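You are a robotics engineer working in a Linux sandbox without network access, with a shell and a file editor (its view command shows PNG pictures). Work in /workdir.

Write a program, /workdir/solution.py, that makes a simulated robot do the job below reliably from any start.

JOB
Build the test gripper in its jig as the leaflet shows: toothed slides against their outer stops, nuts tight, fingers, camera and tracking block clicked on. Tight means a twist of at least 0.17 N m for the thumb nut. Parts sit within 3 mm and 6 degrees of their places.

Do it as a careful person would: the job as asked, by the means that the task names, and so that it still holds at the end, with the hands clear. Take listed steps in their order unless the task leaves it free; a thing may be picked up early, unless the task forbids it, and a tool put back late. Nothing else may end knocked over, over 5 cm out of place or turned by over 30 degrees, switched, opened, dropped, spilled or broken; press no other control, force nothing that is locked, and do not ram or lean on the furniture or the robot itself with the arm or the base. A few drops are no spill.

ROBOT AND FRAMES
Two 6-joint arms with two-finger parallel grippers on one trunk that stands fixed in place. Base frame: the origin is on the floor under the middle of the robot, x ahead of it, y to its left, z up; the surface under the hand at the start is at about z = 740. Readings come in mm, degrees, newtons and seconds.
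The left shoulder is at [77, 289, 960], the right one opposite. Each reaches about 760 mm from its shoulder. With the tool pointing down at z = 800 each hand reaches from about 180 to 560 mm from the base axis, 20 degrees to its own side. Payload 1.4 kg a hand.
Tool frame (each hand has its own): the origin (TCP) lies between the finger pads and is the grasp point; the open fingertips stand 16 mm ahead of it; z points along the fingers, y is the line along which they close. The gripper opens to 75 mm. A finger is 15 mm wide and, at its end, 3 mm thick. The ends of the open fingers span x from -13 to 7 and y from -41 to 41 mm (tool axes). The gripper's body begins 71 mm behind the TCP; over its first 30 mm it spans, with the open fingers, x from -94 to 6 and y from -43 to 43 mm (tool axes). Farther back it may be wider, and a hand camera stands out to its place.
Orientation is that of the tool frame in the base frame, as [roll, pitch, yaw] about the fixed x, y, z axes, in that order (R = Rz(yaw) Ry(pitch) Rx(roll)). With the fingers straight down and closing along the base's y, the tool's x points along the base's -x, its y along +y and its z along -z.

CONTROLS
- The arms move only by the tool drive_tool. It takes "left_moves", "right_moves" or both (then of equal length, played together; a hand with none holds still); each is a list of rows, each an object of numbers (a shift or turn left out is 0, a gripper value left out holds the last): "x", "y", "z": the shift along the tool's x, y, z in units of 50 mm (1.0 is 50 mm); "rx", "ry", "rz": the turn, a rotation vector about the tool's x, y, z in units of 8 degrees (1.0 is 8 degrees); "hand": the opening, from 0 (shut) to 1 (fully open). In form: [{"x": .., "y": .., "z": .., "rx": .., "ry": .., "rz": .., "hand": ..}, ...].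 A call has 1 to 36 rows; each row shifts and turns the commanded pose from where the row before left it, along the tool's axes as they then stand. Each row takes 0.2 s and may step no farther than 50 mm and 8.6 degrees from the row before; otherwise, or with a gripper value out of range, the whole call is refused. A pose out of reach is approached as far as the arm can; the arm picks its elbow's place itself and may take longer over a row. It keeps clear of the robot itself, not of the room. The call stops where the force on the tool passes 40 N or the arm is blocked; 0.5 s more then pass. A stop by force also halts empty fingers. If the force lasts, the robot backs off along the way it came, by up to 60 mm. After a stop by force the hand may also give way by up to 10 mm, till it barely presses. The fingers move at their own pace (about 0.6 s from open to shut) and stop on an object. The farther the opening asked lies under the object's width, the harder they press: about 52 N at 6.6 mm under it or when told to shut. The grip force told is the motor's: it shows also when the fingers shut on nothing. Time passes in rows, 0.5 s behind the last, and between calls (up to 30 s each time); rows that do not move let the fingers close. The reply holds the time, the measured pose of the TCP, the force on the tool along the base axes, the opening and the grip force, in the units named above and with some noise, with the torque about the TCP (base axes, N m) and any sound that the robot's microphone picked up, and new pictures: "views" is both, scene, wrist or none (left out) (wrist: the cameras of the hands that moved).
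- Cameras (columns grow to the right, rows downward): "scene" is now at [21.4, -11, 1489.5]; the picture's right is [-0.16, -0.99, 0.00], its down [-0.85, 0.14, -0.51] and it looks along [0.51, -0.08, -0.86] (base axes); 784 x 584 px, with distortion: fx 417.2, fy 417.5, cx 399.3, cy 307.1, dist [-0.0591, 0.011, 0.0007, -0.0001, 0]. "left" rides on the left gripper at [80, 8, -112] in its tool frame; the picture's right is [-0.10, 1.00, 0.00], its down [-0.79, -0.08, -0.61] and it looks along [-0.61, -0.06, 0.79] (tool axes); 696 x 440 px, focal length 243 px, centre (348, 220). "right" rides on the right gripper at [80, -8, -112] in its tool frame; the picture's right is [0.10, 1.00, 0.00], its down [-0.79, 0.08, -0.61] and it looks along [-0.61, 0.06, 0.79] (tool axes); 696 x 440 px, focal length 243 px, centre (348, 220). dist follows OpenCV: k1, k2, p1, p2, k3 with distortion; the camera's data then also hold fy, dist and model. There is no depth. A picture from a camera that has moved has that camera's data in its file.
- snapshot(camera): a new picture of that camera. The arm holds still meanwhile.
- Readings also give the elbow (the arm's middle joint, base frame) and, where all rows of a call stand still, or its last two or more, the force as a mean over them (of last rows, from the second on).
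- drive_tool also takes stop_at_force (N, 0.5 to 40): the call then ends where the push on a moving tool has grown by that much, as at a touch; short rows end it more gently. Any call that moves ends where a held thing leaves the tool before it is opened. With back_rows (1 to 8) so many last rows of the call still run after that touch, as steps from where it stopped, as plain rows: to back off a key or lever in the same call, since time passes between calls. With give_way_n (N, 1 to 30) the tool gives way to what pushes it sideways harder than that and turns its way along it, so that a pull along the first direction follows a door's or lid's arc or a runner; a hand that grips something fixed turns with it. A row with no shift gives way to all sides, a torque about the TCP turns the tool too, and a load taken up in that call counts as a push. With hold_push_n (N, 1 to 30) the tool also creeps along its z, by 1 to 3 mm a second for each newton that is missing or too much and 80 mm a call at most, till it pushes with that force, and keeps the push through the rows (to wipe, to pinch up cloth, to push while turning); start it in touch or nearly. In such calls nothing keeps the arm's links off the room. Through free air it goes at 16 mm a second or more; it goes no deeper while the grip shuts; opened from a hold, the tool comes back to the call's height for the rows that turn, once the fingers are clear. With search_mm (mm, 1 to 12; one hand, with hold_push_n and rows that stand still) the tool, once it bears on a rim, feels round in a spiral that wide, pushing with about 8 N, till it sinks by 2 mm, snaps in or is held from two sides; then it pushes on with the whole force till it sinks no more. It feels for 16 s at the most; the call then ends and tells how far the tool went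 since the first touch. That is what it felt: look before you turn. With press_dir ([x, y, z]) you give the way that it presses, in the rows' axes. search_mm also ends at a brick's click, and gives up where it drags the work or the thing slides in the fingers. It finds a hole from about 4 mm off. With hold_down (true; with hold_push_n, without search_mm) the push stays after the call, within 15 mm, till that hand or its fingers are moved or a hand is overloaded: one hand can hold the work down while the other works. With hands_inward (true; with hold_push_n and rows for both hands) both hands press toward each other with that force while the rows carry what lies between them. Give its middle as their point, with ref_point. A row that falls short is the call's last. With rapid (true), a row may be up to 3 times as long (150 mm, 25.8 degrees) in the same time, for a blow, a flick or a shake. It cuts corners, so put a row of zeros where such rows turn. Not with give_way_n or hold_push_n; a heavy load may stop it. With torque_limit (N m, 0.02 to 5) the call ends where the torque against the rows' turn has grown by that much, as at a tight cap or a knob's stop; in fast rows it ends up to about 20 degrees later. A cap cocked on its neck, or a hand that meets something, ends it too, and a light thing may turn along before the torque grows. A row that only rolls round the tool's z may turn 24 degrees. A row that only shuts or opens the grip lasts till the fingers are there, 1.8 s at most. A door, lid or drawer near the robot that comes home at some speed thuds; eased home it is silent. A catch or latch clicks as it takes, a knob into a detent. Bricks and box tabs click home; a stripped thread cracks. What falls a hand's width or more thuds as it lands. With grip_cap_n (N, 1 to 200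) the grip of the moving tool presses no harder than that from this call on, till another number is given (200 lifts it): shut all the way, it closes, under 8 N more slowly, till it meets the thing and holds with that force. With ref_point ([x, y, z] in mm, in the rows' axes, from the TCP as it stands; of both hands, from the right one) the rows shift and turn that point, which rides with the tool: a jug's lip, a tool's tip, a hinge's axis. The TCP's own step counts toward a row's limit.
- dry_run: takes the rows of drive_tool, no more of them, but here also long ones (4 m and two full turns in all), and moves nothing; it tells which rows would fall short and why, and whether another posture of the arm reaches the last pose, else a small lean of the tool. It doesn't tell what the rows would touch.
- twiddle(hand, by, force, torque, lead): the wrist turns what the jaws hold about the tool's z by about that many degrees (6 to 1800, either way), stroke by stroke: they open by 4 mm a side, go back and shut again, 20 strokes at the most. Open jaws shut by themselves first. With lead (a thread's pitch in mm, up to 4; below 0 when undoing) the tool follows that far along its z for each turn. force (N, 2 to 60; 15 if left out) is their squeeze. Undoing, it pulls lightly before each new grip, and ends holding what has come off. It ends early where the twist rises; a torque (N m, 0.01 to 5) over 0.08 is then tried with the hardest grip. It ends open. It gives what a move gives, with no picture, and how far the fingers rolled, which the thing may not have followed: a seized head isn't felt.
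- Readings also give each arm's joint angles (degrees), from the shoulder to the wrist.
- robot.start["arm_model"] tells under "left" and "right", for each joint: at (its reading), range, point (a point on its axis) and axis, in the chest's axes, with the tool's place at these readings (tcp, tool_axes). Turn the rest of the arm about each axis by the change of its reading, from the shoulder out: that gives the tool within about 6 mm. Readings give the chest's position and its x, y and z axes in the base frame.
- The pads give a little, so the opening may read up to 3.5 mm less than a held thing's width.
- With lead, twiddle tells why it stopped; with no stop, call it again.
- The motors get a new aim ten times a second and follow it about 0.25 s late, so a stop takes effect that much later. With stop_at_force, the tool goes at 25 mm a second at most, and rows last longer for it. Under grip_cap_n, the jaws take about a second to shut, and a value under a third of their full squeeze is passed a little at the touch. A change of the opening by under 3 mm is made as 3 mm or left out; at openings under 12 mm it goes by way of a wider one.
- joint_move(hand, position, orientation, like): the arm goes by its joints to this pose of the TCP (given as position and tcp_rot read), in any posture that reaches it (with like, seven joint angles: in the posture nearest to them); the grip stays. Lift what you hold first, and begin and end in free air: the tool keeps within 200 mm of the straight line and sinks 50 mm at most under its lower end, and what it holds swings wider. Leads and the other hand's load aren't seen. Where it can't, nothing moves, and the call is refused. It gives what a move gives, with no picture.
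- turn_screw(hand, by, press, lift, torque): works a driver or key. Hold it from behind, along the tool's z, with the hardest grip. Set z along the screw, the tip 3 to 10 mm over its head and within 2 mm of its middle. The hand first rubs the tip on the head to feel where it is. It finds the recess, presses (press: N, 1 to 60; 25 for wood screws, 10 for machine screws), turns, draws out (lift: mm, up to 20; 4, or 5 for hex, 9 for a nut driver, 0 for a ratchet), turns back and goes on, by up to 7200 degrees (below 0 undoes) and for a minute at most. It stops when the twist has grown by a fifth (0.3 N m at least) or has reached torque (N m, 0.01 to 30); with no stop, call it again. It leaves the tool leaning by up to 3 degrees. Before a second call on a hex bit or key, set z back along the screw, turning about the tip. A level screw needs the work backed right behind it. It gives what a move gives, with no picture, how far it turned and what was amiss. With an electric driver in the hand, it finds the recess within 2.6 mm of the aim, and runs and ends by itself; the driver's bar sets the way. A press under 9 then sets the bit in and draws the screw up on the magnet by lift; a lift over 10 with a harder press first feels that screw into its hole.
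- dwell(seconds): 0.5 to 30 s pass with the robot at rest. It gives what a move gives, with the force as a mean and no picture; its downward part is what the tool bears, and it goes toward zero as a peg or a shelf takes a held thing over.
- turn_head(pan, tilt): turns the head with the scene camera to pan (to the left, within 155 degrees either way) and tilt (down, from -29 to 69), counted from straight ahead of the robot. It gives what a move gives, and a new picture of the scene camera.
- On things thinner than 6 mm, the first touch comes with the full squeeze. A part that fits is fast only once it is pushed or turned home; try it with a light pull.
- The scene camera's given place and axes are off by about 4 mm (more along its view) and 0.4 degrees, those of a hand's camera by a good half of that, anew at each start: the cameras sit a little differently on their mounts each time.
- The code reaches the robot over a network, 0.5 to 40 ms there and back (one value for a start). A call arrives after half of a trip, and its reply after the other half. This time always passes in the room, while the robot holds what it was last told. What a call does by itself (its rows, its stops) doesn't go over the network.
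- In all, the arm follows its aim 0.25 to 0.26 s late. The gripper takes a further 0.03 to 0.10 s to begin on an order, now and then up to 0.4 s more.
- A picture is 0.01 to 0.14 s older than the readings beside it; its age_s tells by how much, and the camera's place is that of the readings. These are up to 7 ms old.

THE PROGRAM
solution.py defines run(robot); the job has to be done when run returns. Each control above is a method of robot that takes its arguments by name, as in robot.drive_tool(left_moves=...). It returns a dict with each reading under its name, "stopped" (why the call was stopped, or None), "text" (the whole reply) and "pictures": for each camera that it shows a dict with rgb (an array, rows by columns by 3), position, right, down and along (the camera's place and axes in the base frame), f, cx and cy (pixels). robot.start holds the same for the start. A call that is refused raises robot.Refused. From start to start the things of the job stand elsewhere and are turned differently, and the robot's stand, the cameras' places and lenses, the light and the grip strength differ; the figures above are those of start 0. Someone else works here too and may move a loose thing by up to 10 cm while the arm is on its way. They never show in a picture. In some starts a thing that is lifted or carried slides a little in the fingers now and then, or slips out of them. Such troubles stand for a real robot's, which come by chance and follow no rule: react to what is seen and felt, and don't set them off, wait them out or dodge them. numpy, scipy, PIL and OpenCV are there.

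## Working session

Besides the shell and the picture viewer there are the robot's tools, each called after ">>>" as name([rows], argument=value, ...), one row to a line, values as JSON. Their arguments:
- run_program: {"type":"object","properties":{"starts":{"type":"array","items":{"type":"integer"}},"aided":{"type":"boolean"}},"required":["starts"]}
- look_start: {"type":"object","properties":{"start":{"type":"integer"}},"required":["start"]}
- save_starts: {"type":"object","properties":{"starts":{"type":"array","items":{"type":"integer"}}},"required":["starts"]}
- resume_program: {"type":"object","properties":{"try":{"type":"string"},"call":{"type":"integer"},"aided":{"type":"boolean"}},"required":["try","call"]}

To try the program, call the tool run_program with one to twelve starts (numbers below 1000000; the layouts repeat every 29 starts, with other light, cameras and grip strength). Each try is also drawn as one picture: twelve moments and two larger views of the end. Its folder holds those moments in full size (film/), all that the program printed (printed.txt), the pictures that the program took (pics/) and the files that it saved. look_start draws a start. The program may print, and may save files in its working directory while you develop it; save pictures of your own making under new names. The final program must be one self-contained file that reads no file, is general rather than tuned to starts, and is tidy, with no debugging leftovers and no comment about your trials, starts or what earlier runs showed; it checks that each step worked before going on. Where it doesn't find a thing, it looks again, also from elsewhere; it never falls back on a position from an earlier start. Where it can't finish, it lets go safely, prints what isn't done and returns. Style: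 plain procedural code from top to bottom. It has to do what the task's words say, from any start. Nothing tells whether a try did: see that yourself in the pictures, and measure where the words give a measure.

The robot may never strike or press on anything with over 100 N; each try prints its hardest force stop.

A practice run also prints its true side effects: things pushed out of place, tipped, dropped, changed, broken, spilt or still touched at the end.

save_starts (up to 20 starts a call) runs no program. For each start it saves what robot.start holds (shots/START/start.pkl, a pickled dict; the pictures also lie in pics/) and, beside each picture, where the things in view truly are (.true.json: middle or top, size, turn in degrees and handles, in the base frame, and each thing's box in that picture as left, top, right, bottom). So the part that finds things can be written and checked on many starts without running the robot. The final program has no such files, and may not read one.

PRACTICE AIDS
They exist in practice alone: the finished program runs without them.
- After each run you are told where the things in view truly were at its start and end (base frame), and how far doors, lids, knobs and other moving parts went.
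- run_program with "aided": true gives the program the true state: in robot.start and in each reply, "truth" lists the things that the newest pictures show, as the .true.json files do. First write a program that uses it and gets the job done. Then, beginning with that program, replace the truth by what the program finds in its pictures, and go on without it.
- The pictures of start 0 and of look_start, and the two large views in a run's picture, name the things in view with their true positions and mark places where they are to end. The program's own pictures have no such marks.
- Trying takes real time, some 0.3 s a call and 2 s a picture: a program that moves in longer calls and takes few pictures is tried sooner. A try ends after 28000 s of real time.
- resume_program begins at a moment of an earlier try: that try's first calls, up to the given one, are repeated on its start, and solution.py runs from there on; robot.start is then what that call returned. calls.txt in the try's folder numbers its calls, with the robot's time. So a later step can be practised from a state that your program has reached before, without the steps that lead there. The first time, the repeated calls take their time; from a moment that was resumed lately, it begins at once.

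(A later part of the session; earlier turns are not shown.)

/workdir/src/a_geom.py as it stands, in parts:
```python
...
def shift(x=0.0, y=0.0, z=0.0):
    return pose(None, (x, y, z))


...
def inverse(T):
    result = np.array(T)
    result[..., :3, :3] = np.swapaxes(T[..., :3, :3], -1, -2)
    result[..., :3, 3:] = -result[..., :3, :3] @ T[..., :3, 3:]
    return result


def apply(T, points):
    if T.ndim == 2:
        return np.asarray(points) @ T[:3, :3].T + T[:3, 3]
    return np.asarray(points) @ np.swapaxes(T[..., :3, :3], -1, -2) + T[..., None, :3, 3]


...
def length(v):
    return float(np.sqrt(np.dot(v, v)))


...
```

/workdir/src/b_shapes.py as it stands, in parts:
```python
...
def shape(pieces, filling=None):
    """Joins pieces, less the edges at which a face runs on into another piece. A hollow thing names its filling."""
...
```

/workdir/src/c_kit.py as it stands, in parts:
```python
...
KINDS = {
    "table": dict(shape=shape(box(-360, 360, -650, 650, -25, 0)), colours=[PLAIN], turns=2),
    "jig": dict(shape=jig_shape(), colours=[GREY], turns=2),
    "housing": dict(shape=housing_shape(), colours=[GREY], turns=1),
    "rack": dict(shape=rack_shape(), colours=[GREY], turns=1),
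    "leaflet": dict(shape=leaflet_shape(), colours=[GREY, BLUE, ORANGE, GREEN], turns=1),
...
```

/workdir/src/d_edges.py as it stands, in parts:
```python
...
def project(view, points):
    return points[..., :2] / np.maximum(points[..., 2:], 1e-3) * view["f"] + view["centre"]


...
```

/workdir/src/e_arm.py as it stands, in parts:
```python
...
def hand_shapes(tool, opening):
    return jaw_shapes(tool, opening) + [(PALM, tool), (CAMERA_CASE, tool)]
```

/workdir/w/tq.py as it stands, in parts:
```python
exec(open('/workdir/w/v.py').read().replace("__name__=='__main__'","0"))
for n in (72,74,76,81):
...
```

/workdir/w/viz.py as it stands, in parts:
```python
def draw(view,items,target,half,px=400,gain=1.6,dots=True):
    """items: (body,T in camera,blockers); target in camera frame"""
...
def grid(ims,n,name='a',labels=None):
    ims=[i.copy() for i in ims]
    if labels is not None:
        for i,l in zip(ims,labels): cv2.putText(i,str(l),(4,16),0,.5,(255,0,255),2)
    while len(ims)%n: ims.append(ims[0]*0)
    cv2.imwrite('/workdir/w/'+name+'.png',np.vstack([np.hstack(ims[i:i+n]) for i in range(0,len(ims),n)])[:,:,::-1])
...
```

```bash
cd /workdir && cat src/j_plan.py src/k_work.py src/zz_dev.py x/main.py mk o build.sh w/v.py x/6.py
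```

```text
# ---------------------------------------------------------------------------
# Planning grasps: which hand takes a part how, and where it is set down to be taken anew
# ---------------------------------------------------------------------------

PAD_DEPTHS = {4: 0.0, 8: 1.0, 11: 3.0, 14: 7.0}  # how far toward the fingertips the grip point lies, and its cost
STANDOFF, LIFT = 40.0, 30.0
REGRASP_COST = 25.0


def grasps(kind):
    """All ways to hold a part: the tool's poses in its frame, with grip frames, widths and costs."""
    if "grasps" not in KINDS[kind]:
        rows = [(shift(*point) @ turn_onto(Y_AXIS, axis) @ rz(flip) @ ry(angle), depth, width, cost + PAD_DEPTHS[depth])
                for point, axis, width, cost in KINDS[kind]["grips"] for flip in (0, 180)
                for angle in range(0, 360, 10) for depth in PAD_DEPTHS]
        grips, depths, widths, costs = (np.array(column) for column in zip(*rows))
        tools = grips @ np.array([shift(1.5, 0, -depth) for depth in depths])
        KINDS[kind]["grasps"] = dict(tools=tools, grips=grips, widths=widths, costs=costs, fits={})
    return KINDS[kind]["grasps"]


def grasp_fits(kind, i):
    """Whether the hand can close on the part without meeting it anywhere else."""
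    data = grasps(kind)
    if i not in data["fits"]:
        part = [(KINDS[kind]["shape"], np.eye(4))]
        data["fits"][i] = all(clearance(hand_shapes(data["tools"][i], data["widths"][i] + spare), part, 1.0) > 0.3
                              for spare in (2, 12))
    return data["fits"][i]


def standoff(tool):
    return shift(*STANDOFF * unit(UP - tool[:3, 2])) @ tool


def stance_costs(hand, kind, T, rise):
    """What each grasp costs with the part at a pose, from which it has to rise; infinite where the arm can't."""
    data = grasps(kind)
    tools, costs = T @ data["tools"], np.full(len(data["tools"]), np.inf)
    i = np.flatnonzero(tools[:, 2, 2] < 0.02)
    i = i[joint_room(joints_for(hand, tools[i])) > -8]
    i = i[apply(tools[i], HAND_CORNERS * [1, 0.5, 1])[..., 2].min(1) > TABLE + 0.5]
    q = np.array([readings_for(hand, shift(z=z) @ tools[i]) for z in (0, rise)])
    room, stretch = joint_room(q).min(0), np.maximum(80 - q[..., 2].min(0), 0)
    lean = angle_between(tools[i, :3, 2], -UP)
    costs[i] = np.where(room > 5, (lean / 25) ** 2 + (np.maximum(18 - room, 0) / 3) ** 2 + (stretch / 17) ** 3, np.inf)
    return costs


def stance_opening(hand, kind, i, T, rise, around):
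    """How wide the jaws may open with the part at a pose; None if the hand has no room there or on its way."""
    data, body = grasps(kind), KINDS[kind]["shape"]
    tool, width = T @ data["tools"][i], data["widths"][i]
    poses = [tool, between(tool, standoff(tool), 0.4), shift(z=rise / 2) @ tool, standoff(tool)]
    readings = readings_for(hand, np.array(poses))
    if joint_room(readings).min() < 2:
        return None
    for spare in (18, 12, 7):
        opening = min(width + spare, WIDE_OPEN)
        if (all(clearance(arm_shapes(hand, q, opening)[-7:], around, margin) >= margin
                for q, margin in zip(readings, (1.5, 2.5, 2.5, 6)))
                and all(clearance(hand_shapes(U, opening), [(body, T)], 1.0) > 0.8 for U in poses[1::2])):
            return opening
    return None


def free_spots(thing, count):
    """Clear places on the table to set a part down, one each near a few points that the hands reach well."""
    table = things_of("table")[0]
    grid = np.array([[x, y, TABLE + 8] for x in np.arange(table["pose"][0, 3] - 300, 520, 15)
                     for y in np.arange(-420, 421, 15.0)])
    room = np.min([distance_to(body, apply(inverse(T), grid))
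                   for body, T in thing_shapes(thing, table) + WORLD["clutter"]], 0) - thing["shape"]["reach"]
    costs = [np.where(room > 8, np.linalg.norm(grid[:, :2] - wish, axis=1) - 4 * np.minimum(room, 55), np.inf)
             for wish in ((370, 0), (390, -280), (390, 280))[:count]]
    return [grid[cost.argmin(), :2] for cost in costs if np.isfinite(cost.min())]


def cheapest_chain(costs, goals, usable):
    """The cheapest list of (hold, from, to) from place 0 to one of the goals. costs[place, hold] gets struck out
    where usable(place, hold) says no."""
    while True:
        left, levels = np.where(goals, 0, np.inf), []
        for _ in range(4 if len(costs) > 1 + goals.sum() else 1):
            onward = costs + left[:, None]
            through = costs + onward.min(0) + REGRASP_COST
            levels.append((through.argmin(1), onward.argmin(0)))
            left = np.where(goals, 0, through.min(1))
        if not np.isfinite(left[0]):
            return None
        chain, place = [], 0
        for holds, places in levels[::-1]:
            if not goals[place]:
                chain.append((holds[place], place, places[holds[place]]))
                place = chain[-1][2]
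        failed = next(((place, hold) for hold, *ends in chain for place in ends if not usable(place, hold)), None)
        if failed is None:
            return chain
        costs[failed] = np.inf


def plan_grasp(thing, seats, rise, shunned):
    """The next carry on a part's way to one of its seats, keeping off the grasps that have failed."""
    kind, data = thing["kind"], grasps(thing["kind"])
    count, around = len(data["tools"]), thing_shapes(thing) + WORLD["clutter"]
    basic = data["costs"].copy()
    for tool in shunned:
        basic += 15 * (angle_between(data["tools"][:, :3, 1:3].swapaxes(1, 2), tool[:3, 1:3].T).max(1) < 25)
    for regrasping in (False, True):
        places = [(place_of(thing), LIFT)] + [(seat, rise) for seat in seats]
        for spot in free_spots(thing, 3) if regrasping else []:
            places += [(shift(*spot, TABLE) @ rz(yaw) @ rest, LIFT) for rest in steady_poses(kind) for yaw in range(0, 360, 30)]
        goals = np.array([0 < i <= len(seats) for i in range(len(places))])
        costs = np.array([np.concatenate([stance_costs(hand, kind, *place) + basic / 2 for hand in HANDS])
                          for place in places], np.float32)
        costs[goals] *= 2
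        openings = {}

        def usable(place, hold):
            hand, i = HANDS[hold // count], hold % count
            if not grasp_fits(kind, i):
                costs[:, i::count] = np.inf
                return False
            if (place, hold) not in openings:
                openings[place, hold] = stance_opening(hand, kind, i, *places[place], around)
            return openings[place, hold] is not None

        chain = cheapest_chain(costs, goals, usable)
        if chain and (regrasping or costs[0, chain[0][0]] + costs[chain[0][2], chain[0][0]] < REGRASP_COST + 10):
            hold, _, end = chain[0]
            i = hold % count
            return dict(hand=HANDS[hold // count], tool=data["tools"][i], grip=data["grips"][i], width=data["widths"][i],
                        opening=openings[0, hold], release=openings[end, hold], to=places[end][0],
                        seat=end - 1 if goals[end] else None, chain=len(chain), cost=costs[0, hold] + costs[end, hold])
    raise Trouble(f"no way was found to grasp the {kind}")


def steady_poses(kind):
    """The ways of lying that rest on a flat face."""
    return [rest for rest in resting_poses(kind) if np.abs(rest[2, :3]).max() > 0.999]


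# ---------------------------------------------------------------------------
# Taking hold of a part, setting it down and letting go
# The joints trail their aim by friction. After a run-up they do so alike each time, so it can be allowed for.
# ---------------------------------------------------------------------------


def run_up(hand, near, goal, opening):
    """A joint offset from which every joint comes to near the way it goes on to the goal."""
    q, around = readings_for(hand, near), surroundings(hand)
    back = readings_for(hand, between(near, goal, -1 / gap(near, goal)[0])) - q
    for distance in (15, 25, 35):
        offset = np.where(back > 0, 1, -1) * np.maximum(distance * np.abs(back), 2 * SLACK + 0.3)
        offset = np.clip(q + offset, JOINT_LOW + 1, JOINT_HIGH - 1) - q
        if room_at(hand, q + offset, around, opening, 10.0) > 5:
            break
    return offset


def note_lag(hand):
    ARMS[hand]["lag"] = ARMS[hand]["q"] - aimed_at(hand)


def line_up(hand, near, goal, opening=None):
    """Goes to near on the way to a goal, with a run-up, and notes the lag."""
    q = readings_for(hand, near)
    ARMS[hand]["run-up"] = run_up(hand, near, goal, opening)
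    travel(hand, q + ARMS[hand]["run-up"], opening)
    move(hand, [q], NEAR)
    note_lag(hand)


def close_in(hand, near, goal):
    """Goes back to repeat the run-up, and on through near to the goal."""
    arm, q = ARMS[hand], readings_for(hand, near)
    path = np.vstack([q, q + arm["run-up"], q, straight(hand, near, goal)])
    move(hand, path - arm["lag"], NEAR)


def go_straight(hand, goal, pace=NEAR):
    move(hand, straight(hand, place_of(hand), goal), pace)


def tool_for(thing, T):
    """The pose to ask of a hand so that the part it holds comes to a pose."""
    return T @ inverse(from_twist(ARMS[thing["parent"]]["errors"][JITTER]) @ thing["pose"])


def reach_for(thing, plan):
    """Sets the open jaws round a part."""
    hand, before = plan["hand"], place_of(thing)
    park(OTHER[hand])
    line_up(hand, standoff(before @ plan["tool"]), before @ plan["tool"], plan["opening"])
    look(hand)
    if not thing["seen"] or gap(before, place_of(thing))[0] > 6:
        raise Trouble(f"the {thing['kind']} is not where it was")
    for allowed in (1.3, 1.8, 3.0):
        goal = place_of(thing) @ plan["tool"]
        close_in(hand, standoff(goal), goal)
        note_lag(hand)
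        look(hand)
        say('  at grasp: miss',to_twist(inverse(place_of(thing) @ plan["tool"]) @ place_of(hand)),'lag',ARMS[hand]['lag'])
        miss = gap(place_of(thing) @ plan["tool"], place_of(hand))[0]
        if thing["seen"] is False or miss > 8:
            break
        if miss < allowed:
            return
    raise Trouble(f"the jaws did not get round the {thing['kind']}")


def grip(thing, plan):
    """Shuts the jaws on a part, which they centre and turn square to themselves."""
    hand = plan["hand"]
    set_jaws(hand, 0)
    say('  width',ARMS[hand]["opening"],plan["width"],DEV['last'][hand+'_grasp_force'])
    if not -5 < ARMS[hand]["opening"] - plan["width"] < 2.5:
        raise Trouble(f"the jaws did not close on the {thing['kind']} as planned")
    hand_over(thing, hand)
    loosen(thing, place_of(hand), [0.25, 3, 0.25, 4, 1, 4])
    frame = thing["pose"] @ plan["grip"]
    pinched = turn_onto(frame[:3, 1], Y_AXIS) @ frame
    pinched[:3, 3] = frame[:3, 3] * [1, 0, 1]
    hold_to(thing, plan["grip"], pinched, [50, 0.3, 50, 1.5, 50, 1.5])
    ARMS[hand]["width"] = ARMS[hand]["opening"]


def check_hold(thing):
    """Looks at the part in the hand; returns whether it has slid."""
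    hand, before = thing["parent"], thing["pose"]
    look(hand)
    if ARMS[hand]["opening"] < ARMS[hand]["width"] - 3:
        raise Trouble(f"the {thing['kind']} slipped out of the hand")
    distance, angle = gap(before, thing["pose"])
    return distance > 1.5 or angle > 1.5


def pick(thing, plan):
    hand = plan["hand"]
    reach_for(thing, plan)
    grip(thing, plan)
    go_straight(hand, shift(z=plan["lift"]) @ place_of(hand))
    check_hold(thing)
    say('  in hand',thing['seen'],to_twist(plan["tool"] @ thing["pose"]),np.sqrt(np.diag(WORLD['cov'])[thing['slot']]))


def let_go(thing, opening, falls=0.0):
    """Opens the jaws, draws them back and looks at the part, which may fall by so much."""
    hand = thing["parent"]
    hand_over(thing, None)
    set_jaws(hand, opening)
    thing["pose"] = shift(z=-falls) @ thing["pose"]
    loosen(thing, np.eye(4), [0.7, 0.7, 0.7 + falls / 3, 1.5, 1.5, 1.5])
    go_straight(hand, standoff(place_of(hand)))
    look(hand)


def set_down(thing, T, opening):
    """Stands a held part on the table."""
    hand = thing["parent"]
    for _ in range(3):
        line_up(hand, tool_for(thing, shift(z=15) @ T), tool_for(thing, T))
        if not check_hold(thing):
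            break
    close_in(hand, tool_for(thing, shift(z=15) @ T), tool_for(thing, shift(z=-2.5) @ T))
    let_go(thing, opening)


# ---------------------------------------------------------------------------
# Fitting a part into its seat
# ---------------------------------------------------------------------------

HOVER, DIP = 8.0, 4.5  # how far above the work the run-up ends, and how far into it a first try goes
PECKS = [(0, 0), (0, 0), (0.8, 0), (-0.8, 0), (0, 0.8), (0, -0.8), (1, 1), (-1, -1), (1, -1), (-1, 1)]


def seat_of(step, turn=np.eye(4)):
    return place_of(WORLD["built"][step["on"]]) @ step["seat"] @ turn


def miss_of(thing, step):
    """How a part stands as against the nearest of its seats: a shift and a turn in the seat's axes."""
    return min((to_twist(inverse(seat) @ place_of(thing)) for seat in seat_of(step, alike(step["kind"]))),
               key=lambda twist: length(twist[3:]))


def loaded(hand, q, point, force, torque=(0, 0, 0)):
    """The aim with which an arm that is held at q bears on a point with a force and a torque, in base axes."""
    rates = joint_rates(hand, true_frames(hand, q), point)
    torques = np.degrees(rates[:3].T @ force) / 1000 + rates[3:].T @ torque
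    return q + torques * (1 / STIFFNESS + np.maximum(ARMS[hand]["errors"][SAG], 0))


def enter(thing, step, turn, peck):
    """One try at starting a held part into its seat; returns whether it went in."""
    hand, entry = thing["parent"], step["entry"]

    def at(height):
        return tool_for(thing, shift(*peck, height) @ seat_of(step, turn))

    for _ in range(4):
        close_in(hand, at(entry + HOVER), at(entry + 4))
        note_lag(hand)
        slid = check_hold(thing)
        say('  hover',peck,miss_of(thing,step),ARMS[hand]['lag'])
        if not slid:
            break
    close_in(hand, at(entry + HOVER), at(entry - DIP))
    check_hold(thing)
    say('  dip',miss_of(thing,step))
    return miss_of(thing, step)[2] < entry - DIP / 2


def bear_down(thing, step, turn, height, force):
    """Leads a held part down to a height over its seat and pushes it there, then takes the load off."""
    hand = thing["parent"]
    goal = tool_for(thing, shift(z=height) @ seat_of(step, turn))
    path = straight(hand, place_of(hand), goal) - ARMS[hand]["lag"]
    move(hand, path, NEAR)
    say('  down',miss_of(thing,step),ARMS[hand]['force'])
    if force:
        move(hand, [loaded(hand, path[-1], place_of(thing)[:3, 3], -force * UP)], NEAR)
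        say('  pushed',miss_of(thing,step),ARMS[hand]['force'])
        move(hand, [loaded(hand, path[-1], place_of(thing)[:3, 3], -1.0 * UP)], TRAVEL)
    check_hold(thing)
    say('  eased',miss_of(thing,step),ARMS[hand]['force'])


def lowest_hold(thing, step, turn, opening):
    """How far over its seat a part has to be let go for the jaws to stay clear of the work."""
    around = thing_shapes()
    for height in np.arange(0, step["drop"], 1.0):
        tool = shift(z=height) @ seat_of(step, turn) @ inverse(thing["pose"])
        if all(clearance(jaw_shapes(tool, width), around, 1.0) > 0.7 for width in (ARMS[thing["parent"]]["opening"], opening)):
            return height
    return step["drop"]


def put_in(thing, step, plan):
    """Fits a held part into its seat and lets go of it."""
    hand, turn = thing["parent"], alike(step["kind"])[plan["seat"]]
    for _ in range(3):
        near = tool_for(thing, shift(z=step["entry"] + HOVER + 3) @ seat_of(step, turn))
        line_up(hand, near, shift(z=-10) @ near)
        if not check_hold(thing):
            break
    for peck in PECKS:
        if enter(thing, step, turn, peck):
            height = lowest_hold(thing, step, turn, plan["release"])
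            bear_down(thing, step, turn, height, 0)
            if miss_of(thing, step)[2] > height + 1.2 or step["push"] > 10:
                bear_down(thing, step, turn, height, step["push"])
            if miss_of(thing, step)[2] < height + 2:
                return let_go(thing, plan["release"], max(0.0, miss_of(thing, step)[2]))
    raise Trouble(f"the {step['label']} does not go in")


def is_seated(thing, step):
    miss = miss_of(thing, step)
    say('  seated?',thing['seen'],miss)
    return bool(thing["seen"]) and length(miss[:2]) < 2 and abs(miss[2]) < 1.5 and length(miss[3:]) < 3.5


def build_on(thing, step):
    """Notes a part as part of the work."""
    mate = WORLD["built"][step["on"]]
    hand_over(thing, mate)
    seat = min(step["seat"] @ alike(step["kind"]), key=lambda seat: gap(seat, thing["pose"])[1])
    hold_to(thing, np.eye(4), seat, [0.3, 0.3, 0.3, 0.4, 0.4, 0.7])
    WORLD["built"][step["label"]] = thing
    loosen(WORLD["housing"], np.eye(4), [0.3, 0.3, 0.03, 0.05, 0.05, 0.2])


def fetch(step, shunned):
    """Picks up a part for a step in a way that lets it be fitted; returns it with the plan."""
    for _ in range(5):
        seats = list(shift(z=step["drop"]) @ seat_of(step, alike(step["kind"])))
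        parts = [thing for thing in things_of(step["kind"]) if thing["parent"] is None]
        plans = [(plan_grasp(thing, seats, step["entry"] + 25 - step["drop"], shunned), thing) for thing in parts]
        plan, thing = min(plans, key=lambda pair: pair[0]["cost"] + REGRASP_COST * pair[0]["chain"])
        plan["lift"] = LIFT
        say(step['label'],brief(plan))
        pick(thing, plan)
        if plan["seat"] is not None:
            return thing, plan
        set_down(thing, plan["to"], plan["release"])
        say('  set down',thing['seen'],to_twist(inverse(plan['to'])@place_of(thing)))
    raise Trouble(f"the {step['label']} could not be taken in a useful way")


# ======== development harness (not part of the final program) ========
import pickle, time, os, sys, traceback
np.set_printoptions(suppress=True,precision=2,linewidth=200,legacy='1.25')
DEV=dict(n=0,out=None,views=0,log=[],t0=time.time(),time=0,keep=False)
def say(*a):
    if DEV['out'] is None: DEV['out']=open('out.txt','w')
    print(f"[{DEV['n']} t{DEV['time']:.0f} r{time.time()-DEV['t0']:.0f}]",*a,file=DEV['out'],flush=True)
_call=call
def call(control,driven=(),**k):
    r=_call(control,driven,**k); DEV['n']+=1; DEV['time']=r.get('time',DEV['time'])
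    if r.get('truth') is not None: DEV['truth']=r['truth']
    extra=[l for l in r['text'].split('\n') if l and not l.startswith(('time','left_','right_','chest','head pan')) and 'joints allow a turn' not in l]
    if control!='snapshot' and (extra or r['stopped']): say('  TEXT',r['stopped'],extra)
    DEV['last']=r
    return r
def state():
    return dict(ARMS=ARMS,THINGS=[{k:v for k,v in t.items()} for t in THINGS] and THINGS,WORLD={k:v for k,v in WORLD.items() if k!='robot'},n=DEV['n'])
class _P(pickle.Pickler):
    def persistent_id(s,o):
        if isinstance(o,dict) and 'probes' in o:
            return next((k for k in KINDS if KINDS[k]['shape'] is o),None)
class _U(pickle.Unpickler):
    def persistent_load(s,k): return KINDS[k]['shape']
def checkpoint(name,**extra):
    _P(open(f'ck_{name}.pkl','wb')).dump(dict(state(),**extra)); say('CHECKPOINT',name,'call',DEV['n'])
def restore(robot,path):
    d=_U(open(path,'rb')).load(); ARMS.clear(); ARMS.update(d['ARMS']); THINGS[:]=d['THINGS']; WORLD.clear(); WORLD.update(d['WORLD'],robot=robot); DEV['n']=d['n']; return d
_look=look
def look(camera):
    before=list(THINGS); v=_look(camera)
    gone=[t['kind'] for t in before if not any(t is u for u in THINGS)]
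    say('  look',camera,' '.join(DEV.pop('ms',[])),('GONE '+str(gone)) if gone else '')
    DEV['views']+=1
    S=blockers(v); names=[next((k for k in KINDS if KINDS[k]['shape'] is b),None) for b,T in S]
    pickle.dump(dict(camera=camera,C=camera_located(v)[0],told=v['told'],f=v['f'],centre=v['centre'],things=[(n,T) for n,(b,T) in zip(names,S) if n],
        hands={h:(place_of(h),ARMS[h]['opening']) for h in HANDS},png=cv2.imencode('.jpg',v['rgb'],[1,96,cv2.IMWRITE_JPEG_SAMPLING_FACTOR,0x111111])[1]),open(f"v{DEV['n']:04d}.pkl",'wb'))
    return v
_fit_located=fit_located
def fit_located(*a,**k):
    f=_fit_located(*a,**k); DEV['fit']=f; return f
_measure=measure
def measure(view,thing,*a,**k):
    r=_measure(view,thing,*a,**k); f=DEV['fit']
    if f and (view['camera']!='scene' or not r): DEV.setdefault('ms',[]).append(f"{thing['kind'][:4]}{'' if r else '?' if r is None else '!'}{f['met']*100:.0f}"+(f"/{f['surprise']:.0f}" if f['surprise']>9 else ''))
    return r
_recognise=recognise
def recognise(view,patch):
    t0=time.time(); t=_recognise(view,patch)
    say('  recognise',patch['place'].round(),round(patch['area']),patch['colours'],'->',t and (t['kind'],t['pose'][2,:3].round(2)),round(time.time()-t0,1)); return t
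def report():
    for h in HANDS: say(h,'\n',ARMS[h]['errors'][:4])
    for t in THINGS: say(t['kind'],middle_of(t).round(1),round(heading(place_of(t)[:3,0]),1),place_of(t)[2,:3])
def rel(thing,step):
    H=WORLD['housing']; T,rates=relative(located(H),located(thing))
    seat=min(step['seat']@alike(step['kind']),key=lambda S:gap(S,T)[1])
    return f"miss {to_twist(inverse(seat)@T)} sd {np.sqrt(np.diag(rates@WORLD['cov']@rates.T))} F {ARMS[thing['parent']]['force'] if is_held(thing) else ''}"
def brief(p):
    T=p['to']@p['tool']; return f"plan {p['hand']} chain {p['chain']} cost {float(p['cost']):.1f} w {p['width']} {p['opening']} {p['release']} grip {p['grip'][:3,3]} tcp {p['tool'][:3,3]} lean {angle_between(T[:3,2],-UP):.0f} q {readings_for(p['hand'],T).round()}"
def steps_from(first,last):
    for i in range(first,last):
        step=STEPS[i]
        thing,plan=fetch(step,[])
        checkpoint(f'held{i}',plan=plan)
        put_in(thing,step,plan)
        if not is_seated(thing,step): raise Trouble('not seated')
        build_on(thing,step)
        checkpoint(f'done{i}')
def setup(robot):
    begin(robot)
    for h in HANDS: move(h,[raised(h,ARMS[h]['q'],40),parked(h)],TRAVEL)
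    call('turn_head',pan=0,tilt=57)
    find_workplace()
    for h in HANDS: calibrate(h)
    take_stock()
    find_card()
    checkpoint('stock')
    report()
#!/bin/bash
# mk 'python statements' : dev build whose run() executes them
cd /workdir; (cat x/main.py; echo "def run(robot):"; echo "    try:"; echo "$1" | sed 's/^/        /'; echo "    except Exception: say(traceback.format_exc())") > x/tmp.py; ./build.sh x/tmp.py
#!/bin/bash
# o [run-prefix] [width]: out.txt after the stock checkpoint, without look lines unless L=1
d=$(ls -d /workdir/runs/${1}* | tail -1); echo $d
if grep -q 'CHECKPOINT stock' $d/out.txt; then sed -n '/CHECKPOINT stock/,$p' $d/out.txt; else cat $d/out.txt; fi | grep -v '^ \[\|\] \(left\|right\) $\|\] [a-z]* \[[- 0-9.]*\] [-0-9.]* \[' | { if [ -z "$L" ]; then grep -v '   look '; else cat; fi; } | cut -c1-${2:-220}
#!/bin/bash
# usage: build.sh [experiment.py]  -> solution.py (dev build when an experiment is given)
cd /workdir
if [ -n "$1" ]; then cat src/[a-z]_*.py src/zz_dev.py "$1" > solution.py; else cat src/[a-z]_*.py > solution.py; fi
python3 -m py_compile solution.py && wc -l solution.py
"""v.py RUN kind half n1 n2 ... : zoomed views (raw on top, overlay below)"""
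exec(open('/workdir/w/load.py').read())
def load_view(run,n):
    d=pickle.load(open(glob.glob(f'/workdir/runs/{int(run):03d}_*/v{int(n):04d}.pkl')[0],'rb'))
    rgb=cv2.imdecode(d['png'],1)
    v=dict(rgb=rgb,smooth=cv2.GaussianBlur(rgb.astype(np.float32),(0,0),0.6),f=d['f'],centre=d['centre'],told=d['told'],fields={},camera=d['camera'])
    back=inverse(d['C']); S=[(KINDS[k]['shape'],T) for k,T in d['things']]; names=[k for k,T in d['things']]
    for h,(T,o) in d['hands'].items():
        for b,U in hand_shapes(T,o)[:3]: S.append((b,back@U)); names.append('hand')
    return v,S,names,d
if __name__=='__main__':
    run,kind,half=sys.argv[1],sys.argv[2],float(sys.argv[3]); top=[];bot=[]; ns=sys.argv[4:]
    px=min(560,1500//len(ns))
    for n in ns:
        v,S,names,d=load_view(run,n)
        items=[(b,T,[p for j,p in enumerate(S) if j!=i]) for i,(b,T) in enumerate(S) if names[i] not in('table','leaflet')]
        if kind=='tcp': c=(inverse(d['C'])@d['hands'][d['camera']][0]@shift(z=12))[:3,3]
        else: c=min([apply(T,b['centre']) for (b,T),k in zip(S,names) if k==kind],key=length)
        top.append(draw(v,items,c,half,px,dots=False)); bot.append(draw(v,items,c,half,px))
    grid(top+bot,len(ns),'a',ns+ns)
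def rows_to(h,qs):
    arm=ARMS[h]; aims=[arm['aim']]+list(link_frames(h,np.array(qs))[6])
    rows=[dict(zip(("x", "y", "z", "rx", "ry", "rz"), (to_twist(inverse(a) @ b) / ROW_UNITS).tolist())) for a,b in zip(aims,aims[1:])]
    r=call('drive_tool',[h],**{h+'_moves':rows}); arm['aim']=aims[-1]; return r
def run(robot):
    restore(robot,'/workdir/runs/020_start2/ck_stock.pkl')
    try:
        h='right'; q=raised(h,np.array([32,50,77,21,104,29.]),70); travel(h,q)
        T=link_frames(h,q)[6]; down=joints_for(h,shift(z=-10)@T)-q; say('down',down,q)

        s=np.array([1,1,1,-1,1,1.]); A=2*SLACK+0.3
        def show(n,r): say(n,np.array(r[h+'_position'])-T[:3,3],np.array(r[h+'_tcp_rot']),np.array(r[h+'_joint angles']),ARMS[h]['q']-q)
        for k in range(6): show('still',rows_to(h,[q,q]))
        for k in range(8):
            b=q-s*A*1.6; show('same',rows_to(h,[(q+b)/2,b,b,b]+list(np.linspace(b,q,5)[1:])+[q]))
        for k in range(4): show('still',rows_to(h,[q,q]))
        for k in range(16):
            r=rows_to(h,[q+np.array([0.1*k,0,0,0,0,0])]*2); show('j1 %.1f'%(0.1*k),r)
        for k in range(12):
            r=rows_to(h,[q+np.array([1.5,0,0,0,0.15*k,0])]*2); show('j5 %.2f'%(0.15*k),r)
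    except Exception: say(traceback.format_exc())
```

```bash
cd /workdir && ls runs; ./o 020_start0 200 | tail -50; cat w/load.py w/viz.py w/dev.py
```

```text
003_start1
004_start1
005_start1
006_start1
007_start1
008_start1
009_start1
010_start0
010_start1
010_start10
010_start11
010_start2
010_start3
010_start4
010_start5
010_start6
010_start7
010_start8
010_start9
011_start1
012_start1
013_start1
014_start1
015_start1
016_start1
017_start1
018_start1
019_start1
020_start0
020_start2
021_start2
022_start2
/workdir/runs/020_start0
[55 t138 r67] CHECKPOINT stock call 55
[55 t138 r67] servo plan right chain 1 cost 16.4 w 22 40 40 grip [10.  0. 26.] tcp [15.3  -0.   32.18] lean 30 q [ 19.  58.  62.  46.  61. -65.]
[60 t145 r70]   at grasp: miss [ 0.09  0.18  0.97 -0.09  0.39 -0.04] lag [ 0.02 -0.14 -0.45  0.38 -0.06  0.13]
[61 t147 r70]   width 21.6 22 52.0
[63 t148 r71]   in hand True [ 0.16  0.11  1.26 -0.   -0.18 -0.08] [0.5  0.35 0.46 0.44 0.54 0.54]
[63 t148 r71] CHECKPOINT held0 call 63
[68 t158 r77]   hover (0, 0) [-0.63  1.43 28.1  -0.23  0.16 -0.25] [-0.27 -0.12 -0.25  0.3  -0.25 -0.04]
[70 t161 r78]   dip [-0.39 -0.24 18.14  0.08 -0.24  0.28]
[71 t162 r79]   down [-0.59 -0.27 10.6   0.07 -0.15  0.27] [ 0.7 -0.7  0.8]
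[72 t162 r80]   eased [-0.3  -0.45 10.66  0.07 -0.19  0.34] [ 0.7 -0.7  0.8]
[75 t165 r81]   seated? True [-0.38  0.41  0.39  0.67 -0.15  1.42]
[75 t165 r81] CHECKPOINT done0 call 75
[75 t165 r81] driver card plan right chain 1 cost 6.1 w 8 26 20 grip [ 0.  0. 31.] tcp [ 0.   -5.3  37.18] lean 30 q [ 31.  51.  75.  24. 104.  31.]
[80 t173 r84]   at grasp: miss [-0.22  0.6   0.5   0.24  0.43 -0.19] lag [ 0.21 -0.18  0.04  0.3   0.3   0.16]
[81 t175 r84]   width 7.2 8 52.2
[83 t176 r86]    SLID card [ 0.7  -0.79 -1.42  0.63 -1.21  0.62] 0.6417415783447402 0.8274624361824391
[83 t176 r86]   in hand True [ 0.66 -0.94 -1.08  1.05 -1.18  0.59] [0.29 2.44 1.15 1.01 0.47 0.55]
[83 t176 r86] CHECKPOINT held1 call 83
[88 t184 r90]   hover (0, 0) [-0.25  0.   25.72 -0.12  0.22 -0.12] [-0.23 -0.12 -0.77  0.47 -0.28 -0.24]
[90 t187 r91]   dip [ 0.67 -0.61 21.52  0.01 -0.1   0.06]
[92 t190 r93]   hover (0, 0) [-0.18 -0.69 26.45  0.09  0.1  -0.16] [-0.15 -0.44 -0.18  0.08 -0.2  -0.14]
[94 t192 r94]   dip [-1.44  3.11 22.35  0.27  0.15 -0.01]
[96 t195 r96]   hover (0.8, 0) [ 0.    1.26 27.01 -0.12 -0.17  0.19] [-0.16 -0.35 -0.7   0.58 -0.25 -0.45]
[98 t198 r98]   dip [-1.38  2.48 22.48  0.54  0.6  -0.17]
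[100 t201 r100]   hover (-0.8, 0) [ 0.85  0.61 25.62  0.03  0.28 -0.35] [-0.18 -0.28 -0.72  0.4  -0.46 -0.26]
[102 t203 r102]   dip [ 1.66 -0.9  15.32  0.13 -0.24  0.06]
[103 t205 r102]   down [ 1.15 -0.62  2.77  0.03 -0.36  0.11] [-0.7 -1.5  2.6]
[104 t205 r103]   eased [ 1.56 -0.75  3.05  0.05 -0.34  0.06] [-0.7 -1.5  2.6]
[107 t208 r104]   seated? True [ 2.14 -1.12 -1.12 -0.02  0.5   0.43]
[107 t208 r104] Traceback (most recent call last):
  File "solution.py", line 2158, in run
    setup(robot); steps_from(0,7)
                  ~~~~~~~~~~^^^^^
  File "solution.py", line 2143, in steps_from
    if not is_seated(thing,step): raise Trouble('not seated')
                                  ^^^^^^^^^^^^^^^^^^^^^^^^^^^
<run_path>.Trouble: not seated

import sys,pickle,time,glob
for _f in sorted(glob.glob('/workdir/src/[a-z]_*.py'))+['/workdir/w/viz.py']: exec(compile(open(_f).read(),_f,'exec'),globals())
np.set_printoptions(suppress=True,precision=2,linewidth=170)
def draw(view,items,target,half,px=400,gain=1.6,dots=True):
    """items: (body,T in camera,blockers); target in camera frame"""
    c=np.array(target,float); D=length(c); d=c/D
    up=view['told'][2,:3]; r=unit(np.cross(d,up)); dn=np.cross(d,r); w,h=(px,px) if np.isscalar(px) else px
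    f=w/2*D/half; Kv=np.array([[f,0,w/2],[0,f,h/2],[0,0,1]]); K=np.array([[view['f'],0,view['centre'][0]],[0,view['f'],view['centre'][1]],[0,0,1]])
    Hm=K@np.c_[r,dn,d]@np.linalg.inv(Kv)
    im=cv2.warpPerspective(view['rgb'],Hm,(w,h),flags=cv2.INTER_CUBIC|cv2.WARP_INVERSE_MAP)
    im=(255*np.clip(im/255*gain,0,1)**.8).astype('uint8')
    for body,T,bl in (items if dots else []):
        e=visible_edges(view,body,T,bl)
        q=apply(T,e[:,:3])@np.c_[r,dn,d]; q=q[:,:2]/np.maximum(q[:,2:],1)*f+[w/2,h/2]
        for (x,y),k in zip(q,e[:,9]):
            if abs(x)<5000 and abs(y)<5000: cv2.circle(im,(int(x*16),int(y*16)),14,(255,0,0) if k else (0,255,0),-1,cv2.LINE_AA,4)
    return im
def overlay(view,items,s=2,gain=1.4):
    im=cv2.resize(view['rgb'],None,fx=s,fy=s,interpolation=cv2.INTER_CUBIC)
    im=(255*np.clip(im/255*gain,0,1)**.8).astype('uint8')
    for body,T,bl in items:
        e=visible_edges(view,body,T,bl)
        q=(project(view,apply(T,e[:,:3]))+.5)*s-.5
        for (x,y),k in zip(q,e[:,9]): cv2.circle(im,(int(x*16),int(y*16)),12,(255,0,0) if k else (0,255,0),-1,cv2.LINE_AA,4)
    return im
def all_items(view):
    S=blockers(view)
    return [(b,T,[p for j,p in enumerate(S) if j!=i]) for i,(b,T) in enumerate(S)]
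def grid(ims,n,name='a',labels=None):
    ims=[i.copy() for i in ims]
    if labels is not None:
        for i,l in zip(ims,labels): cv2.putText(i,str(l),(4,16),0,.5,(255,0,255),2)
    while len(ims)%n: ims.append(ims[0]*0)
    cv2.imwrite('/workdir/w/'+name+'.png',np.vstack([np.hstack(ims[i:i+n]) for i in range(0,len(ims),n)])[:,:,::-1])
class Fake:
    def __init__(s,start): s.start=start
exec(open('/workdir/w/load.py').read())
exec(compile(open('/workdir/src/zz_dev.py').read().replace("open('out.txt','w')","sys.stdout"),'zz','exec'))
```

```bash
cd /workdir && ls runs/020_start0/v0*.pkl | tr '\n' ' ' && python3 w/v.py 20 card 45 88 94 107; ls start0/pics pics | head -30
```

```text
runs/020_start0/v0007.pkl runs/020_start0/v0009.pkl runs/020_start0/v0011.pkl runs/020_start0/v0014.pkl runs/020_start0/v0016.pkl runs/020_start0/v0018.pkl runs/020_start0/v0022.pkl runs/020_start0/v0024.pkl runs/020_start0/v0026.pkl runs/020_start0/v0028.pkl runs/020_start0/v0030.pkl runs/020_start0/v0032.pkl runs/020_start0/v0034.pkl runs/020_start0/v0036.pkl runs/020_start0/v0038.pkl runs/020_start0/v0040.pkl runs/020_start0/v0042.pkl runs/020_start0/v0044.pkl runs/020_start0/v0047.pkl runs/020_start0/v0049.pkl runs/020_start0/v0051.pkl runs/020_start0/v0053.pkl runs/020_start0/v0055.pkl runs/020_start0/v0058.pkl runs/020_start0/v0060.pkl runs/020_start0/v0063.pkl runs/020_start0/v0066.pkl runs/020_start0/v0068.pkl runs/020_start0/v0070.pkl runs/020_start0/v0072.pkl runs/020_start0/v0075.pkl runs/020_start0/v0078.pkl runs/020_start0/v0080.pkl runs/020_start0/v0083.pkl runs/020_start0/v0086.pkl runs/020_start0/v0088.pkl runs/020_start0/v0090.pkl runs/020_start0/v0092.pkl runs/020_start0/v0094.pkl runs/020_start0/v0096.pkl runs/020_start0/v0098.pkl runs/020_start0/v0100.pkl runs/020_start0/v0102.pkl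 runs/020_start0/v0104.pkl runs/020_start0/v0107.pkl pics:

start0/pics:
000_left.json
000_left.png
000_right.json
000_right.png
000_scene.json
000_scene.png
```

View /workdir/w/a.png

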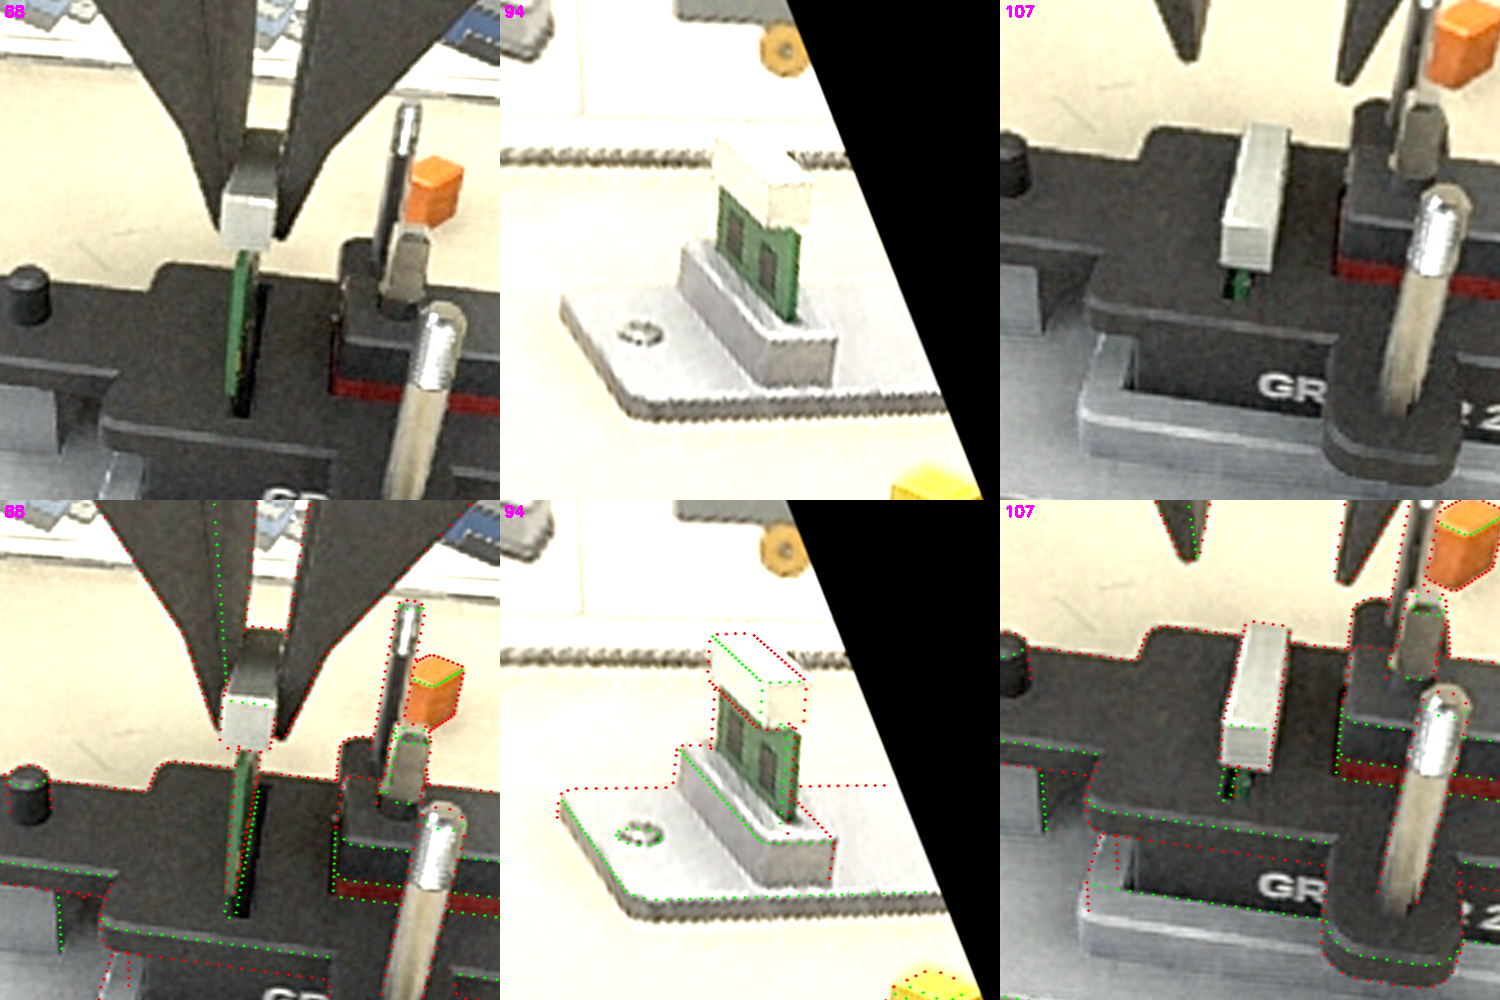

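```bash
cd /workdir && cat > w/v.py <<'EOF'
"""v.py RUN kind half n1 n2 ... : zoomed views (raw on top, overlay below); RUN may be 20 or 20_0"""
exec(open('/workdir/w/load.py').read())
def run_dir(run):
    a=str(run).split('_'); return sorted(glob.glob(f'/workdir/runs/{int(a[0]):03d}_start'+(a[1] if len(a)>1 else '*')))[0]
def load_view(run,n):
    d=pickle.load(open(f'{run_dir(run)}/v{int(n):04d}.pkl','rb'))
    rgb=cv2.imdecode(d['png'],1)
    v=dict(rgb=rgb,smooth=cv2.GaussianBlur(rgb.astype(np.float32),(0,0),0.6),f=d['f'],centre=d['centre'],told=d['told'],fields={},camera=d['camera'])
    back=inverse(d['C']); S=[(KINDS[k]['shape'],T) for k,T in d['things']]; names=[k for k,T in d['things']]
    for h,(T,o) in d['hands'].items():
        for b,U in hand_shapes(T,o)[:3]: S.append((b,back@U)); names.append('hand')
    return v,S,names,d
if __name__=='__main__':
    run,kind,half=sys.argv[1],sys.argv[2],float(sys.argv[3]); top=[];bot=[]; ns=[a for a in sys.argv[4:] if a!='raw']
    px=min(520,1500//len(ns))
    for n in ns:
        v,S,names,d=load_view(run,n)
        items=[(b,T,[p for j,p in enumerate(S) if j!=i]) for i,(b,T) in enumerate(S) if names[i] not in('table','leaflet')]
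        if kind=='tcp': c=(inverse(d['C'])@d['hands'][d['camera']][0]@shift(z=12))[:3,3]
        else: c=min([apply(T,b['centre']) for (b,T),k in zip(S,names) if k==kind],key=length)
        top.append(draw(v,items,c,half,px,dots=False)); bot.append(draw(v,items,c,half,px))
    grid(top+([] if 'raw' in sys.argv else bot),len(ns),'a',ns+ns)
EOF
cat > w/r.py <<'EOF'
"""r.py RUN kind z x0 x1 y0 y1 gain n1 n2.. : the plane z of a thing's frame, rectified, with mm ticks"""
__name__='x'; exec(open('/workdir/w/v.py').read())
run,kind=sys.argv[1:3]; z,x0,x1,y0,y1,gain=map(float,sys.argv[3:9]); ns=sys.argv[9:]
s=min(1500/len(ns)/(x1-x0),800/(y1-y0)); ims=[]
for n in ns:
    v,S,names,d=load_view(run,n); T=min([T for (b,T),k in zip(S,names) if k==kind],key=lambda T:length(T[:3,3]))
    X,Y=np.meshgrid(x0+np.arange(int((x1-x0)*s))/s,y1-np.arange(int((y1-y0)*s))/s)
    P=project(v,apply(T,np.c_[X.ravel(),Y.ravel(),np.full(X.size,z)])).reshape(*X.shape,2).astype('float32')
    im=cv2.remap(v['rgb'],P,None,cv2.INTER_CUBIC); im=(255*np.clip(im/255*gain,0,1)**.8).astype('uint8')
    for x in np.arange(np.ceil(x0/5)*5,x1,5):
        for y in np.arange(np.ceil(y0/5)*5,y1,5): cv2.circle(im,(int((x-x0)*s),int((y1-y)*s)),2 if x%10==0 and y%10==0 else 1,(255,0,0),-1)
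        if x%10==0: cv2.putText(im,f'{x:.0f}',(int((x-x0)*s)-8,im.shape[0]-4),0,.4,(0,255,0),1)
    for y in np.arange(np.ceil(y0/10)*10,y1,10): cv2.putText(im,f'{y:.0f}',(2,int((y1-y)*s)+4),0,.4,(0,255,0),1)
    ims.append(im)
grid(ims,len(ns),'a',ns)
EOF
python3 w/r.py 20_0 housing 34 -40 40 -32 32 3.5 66 86 75
```

```text
(no output)
```

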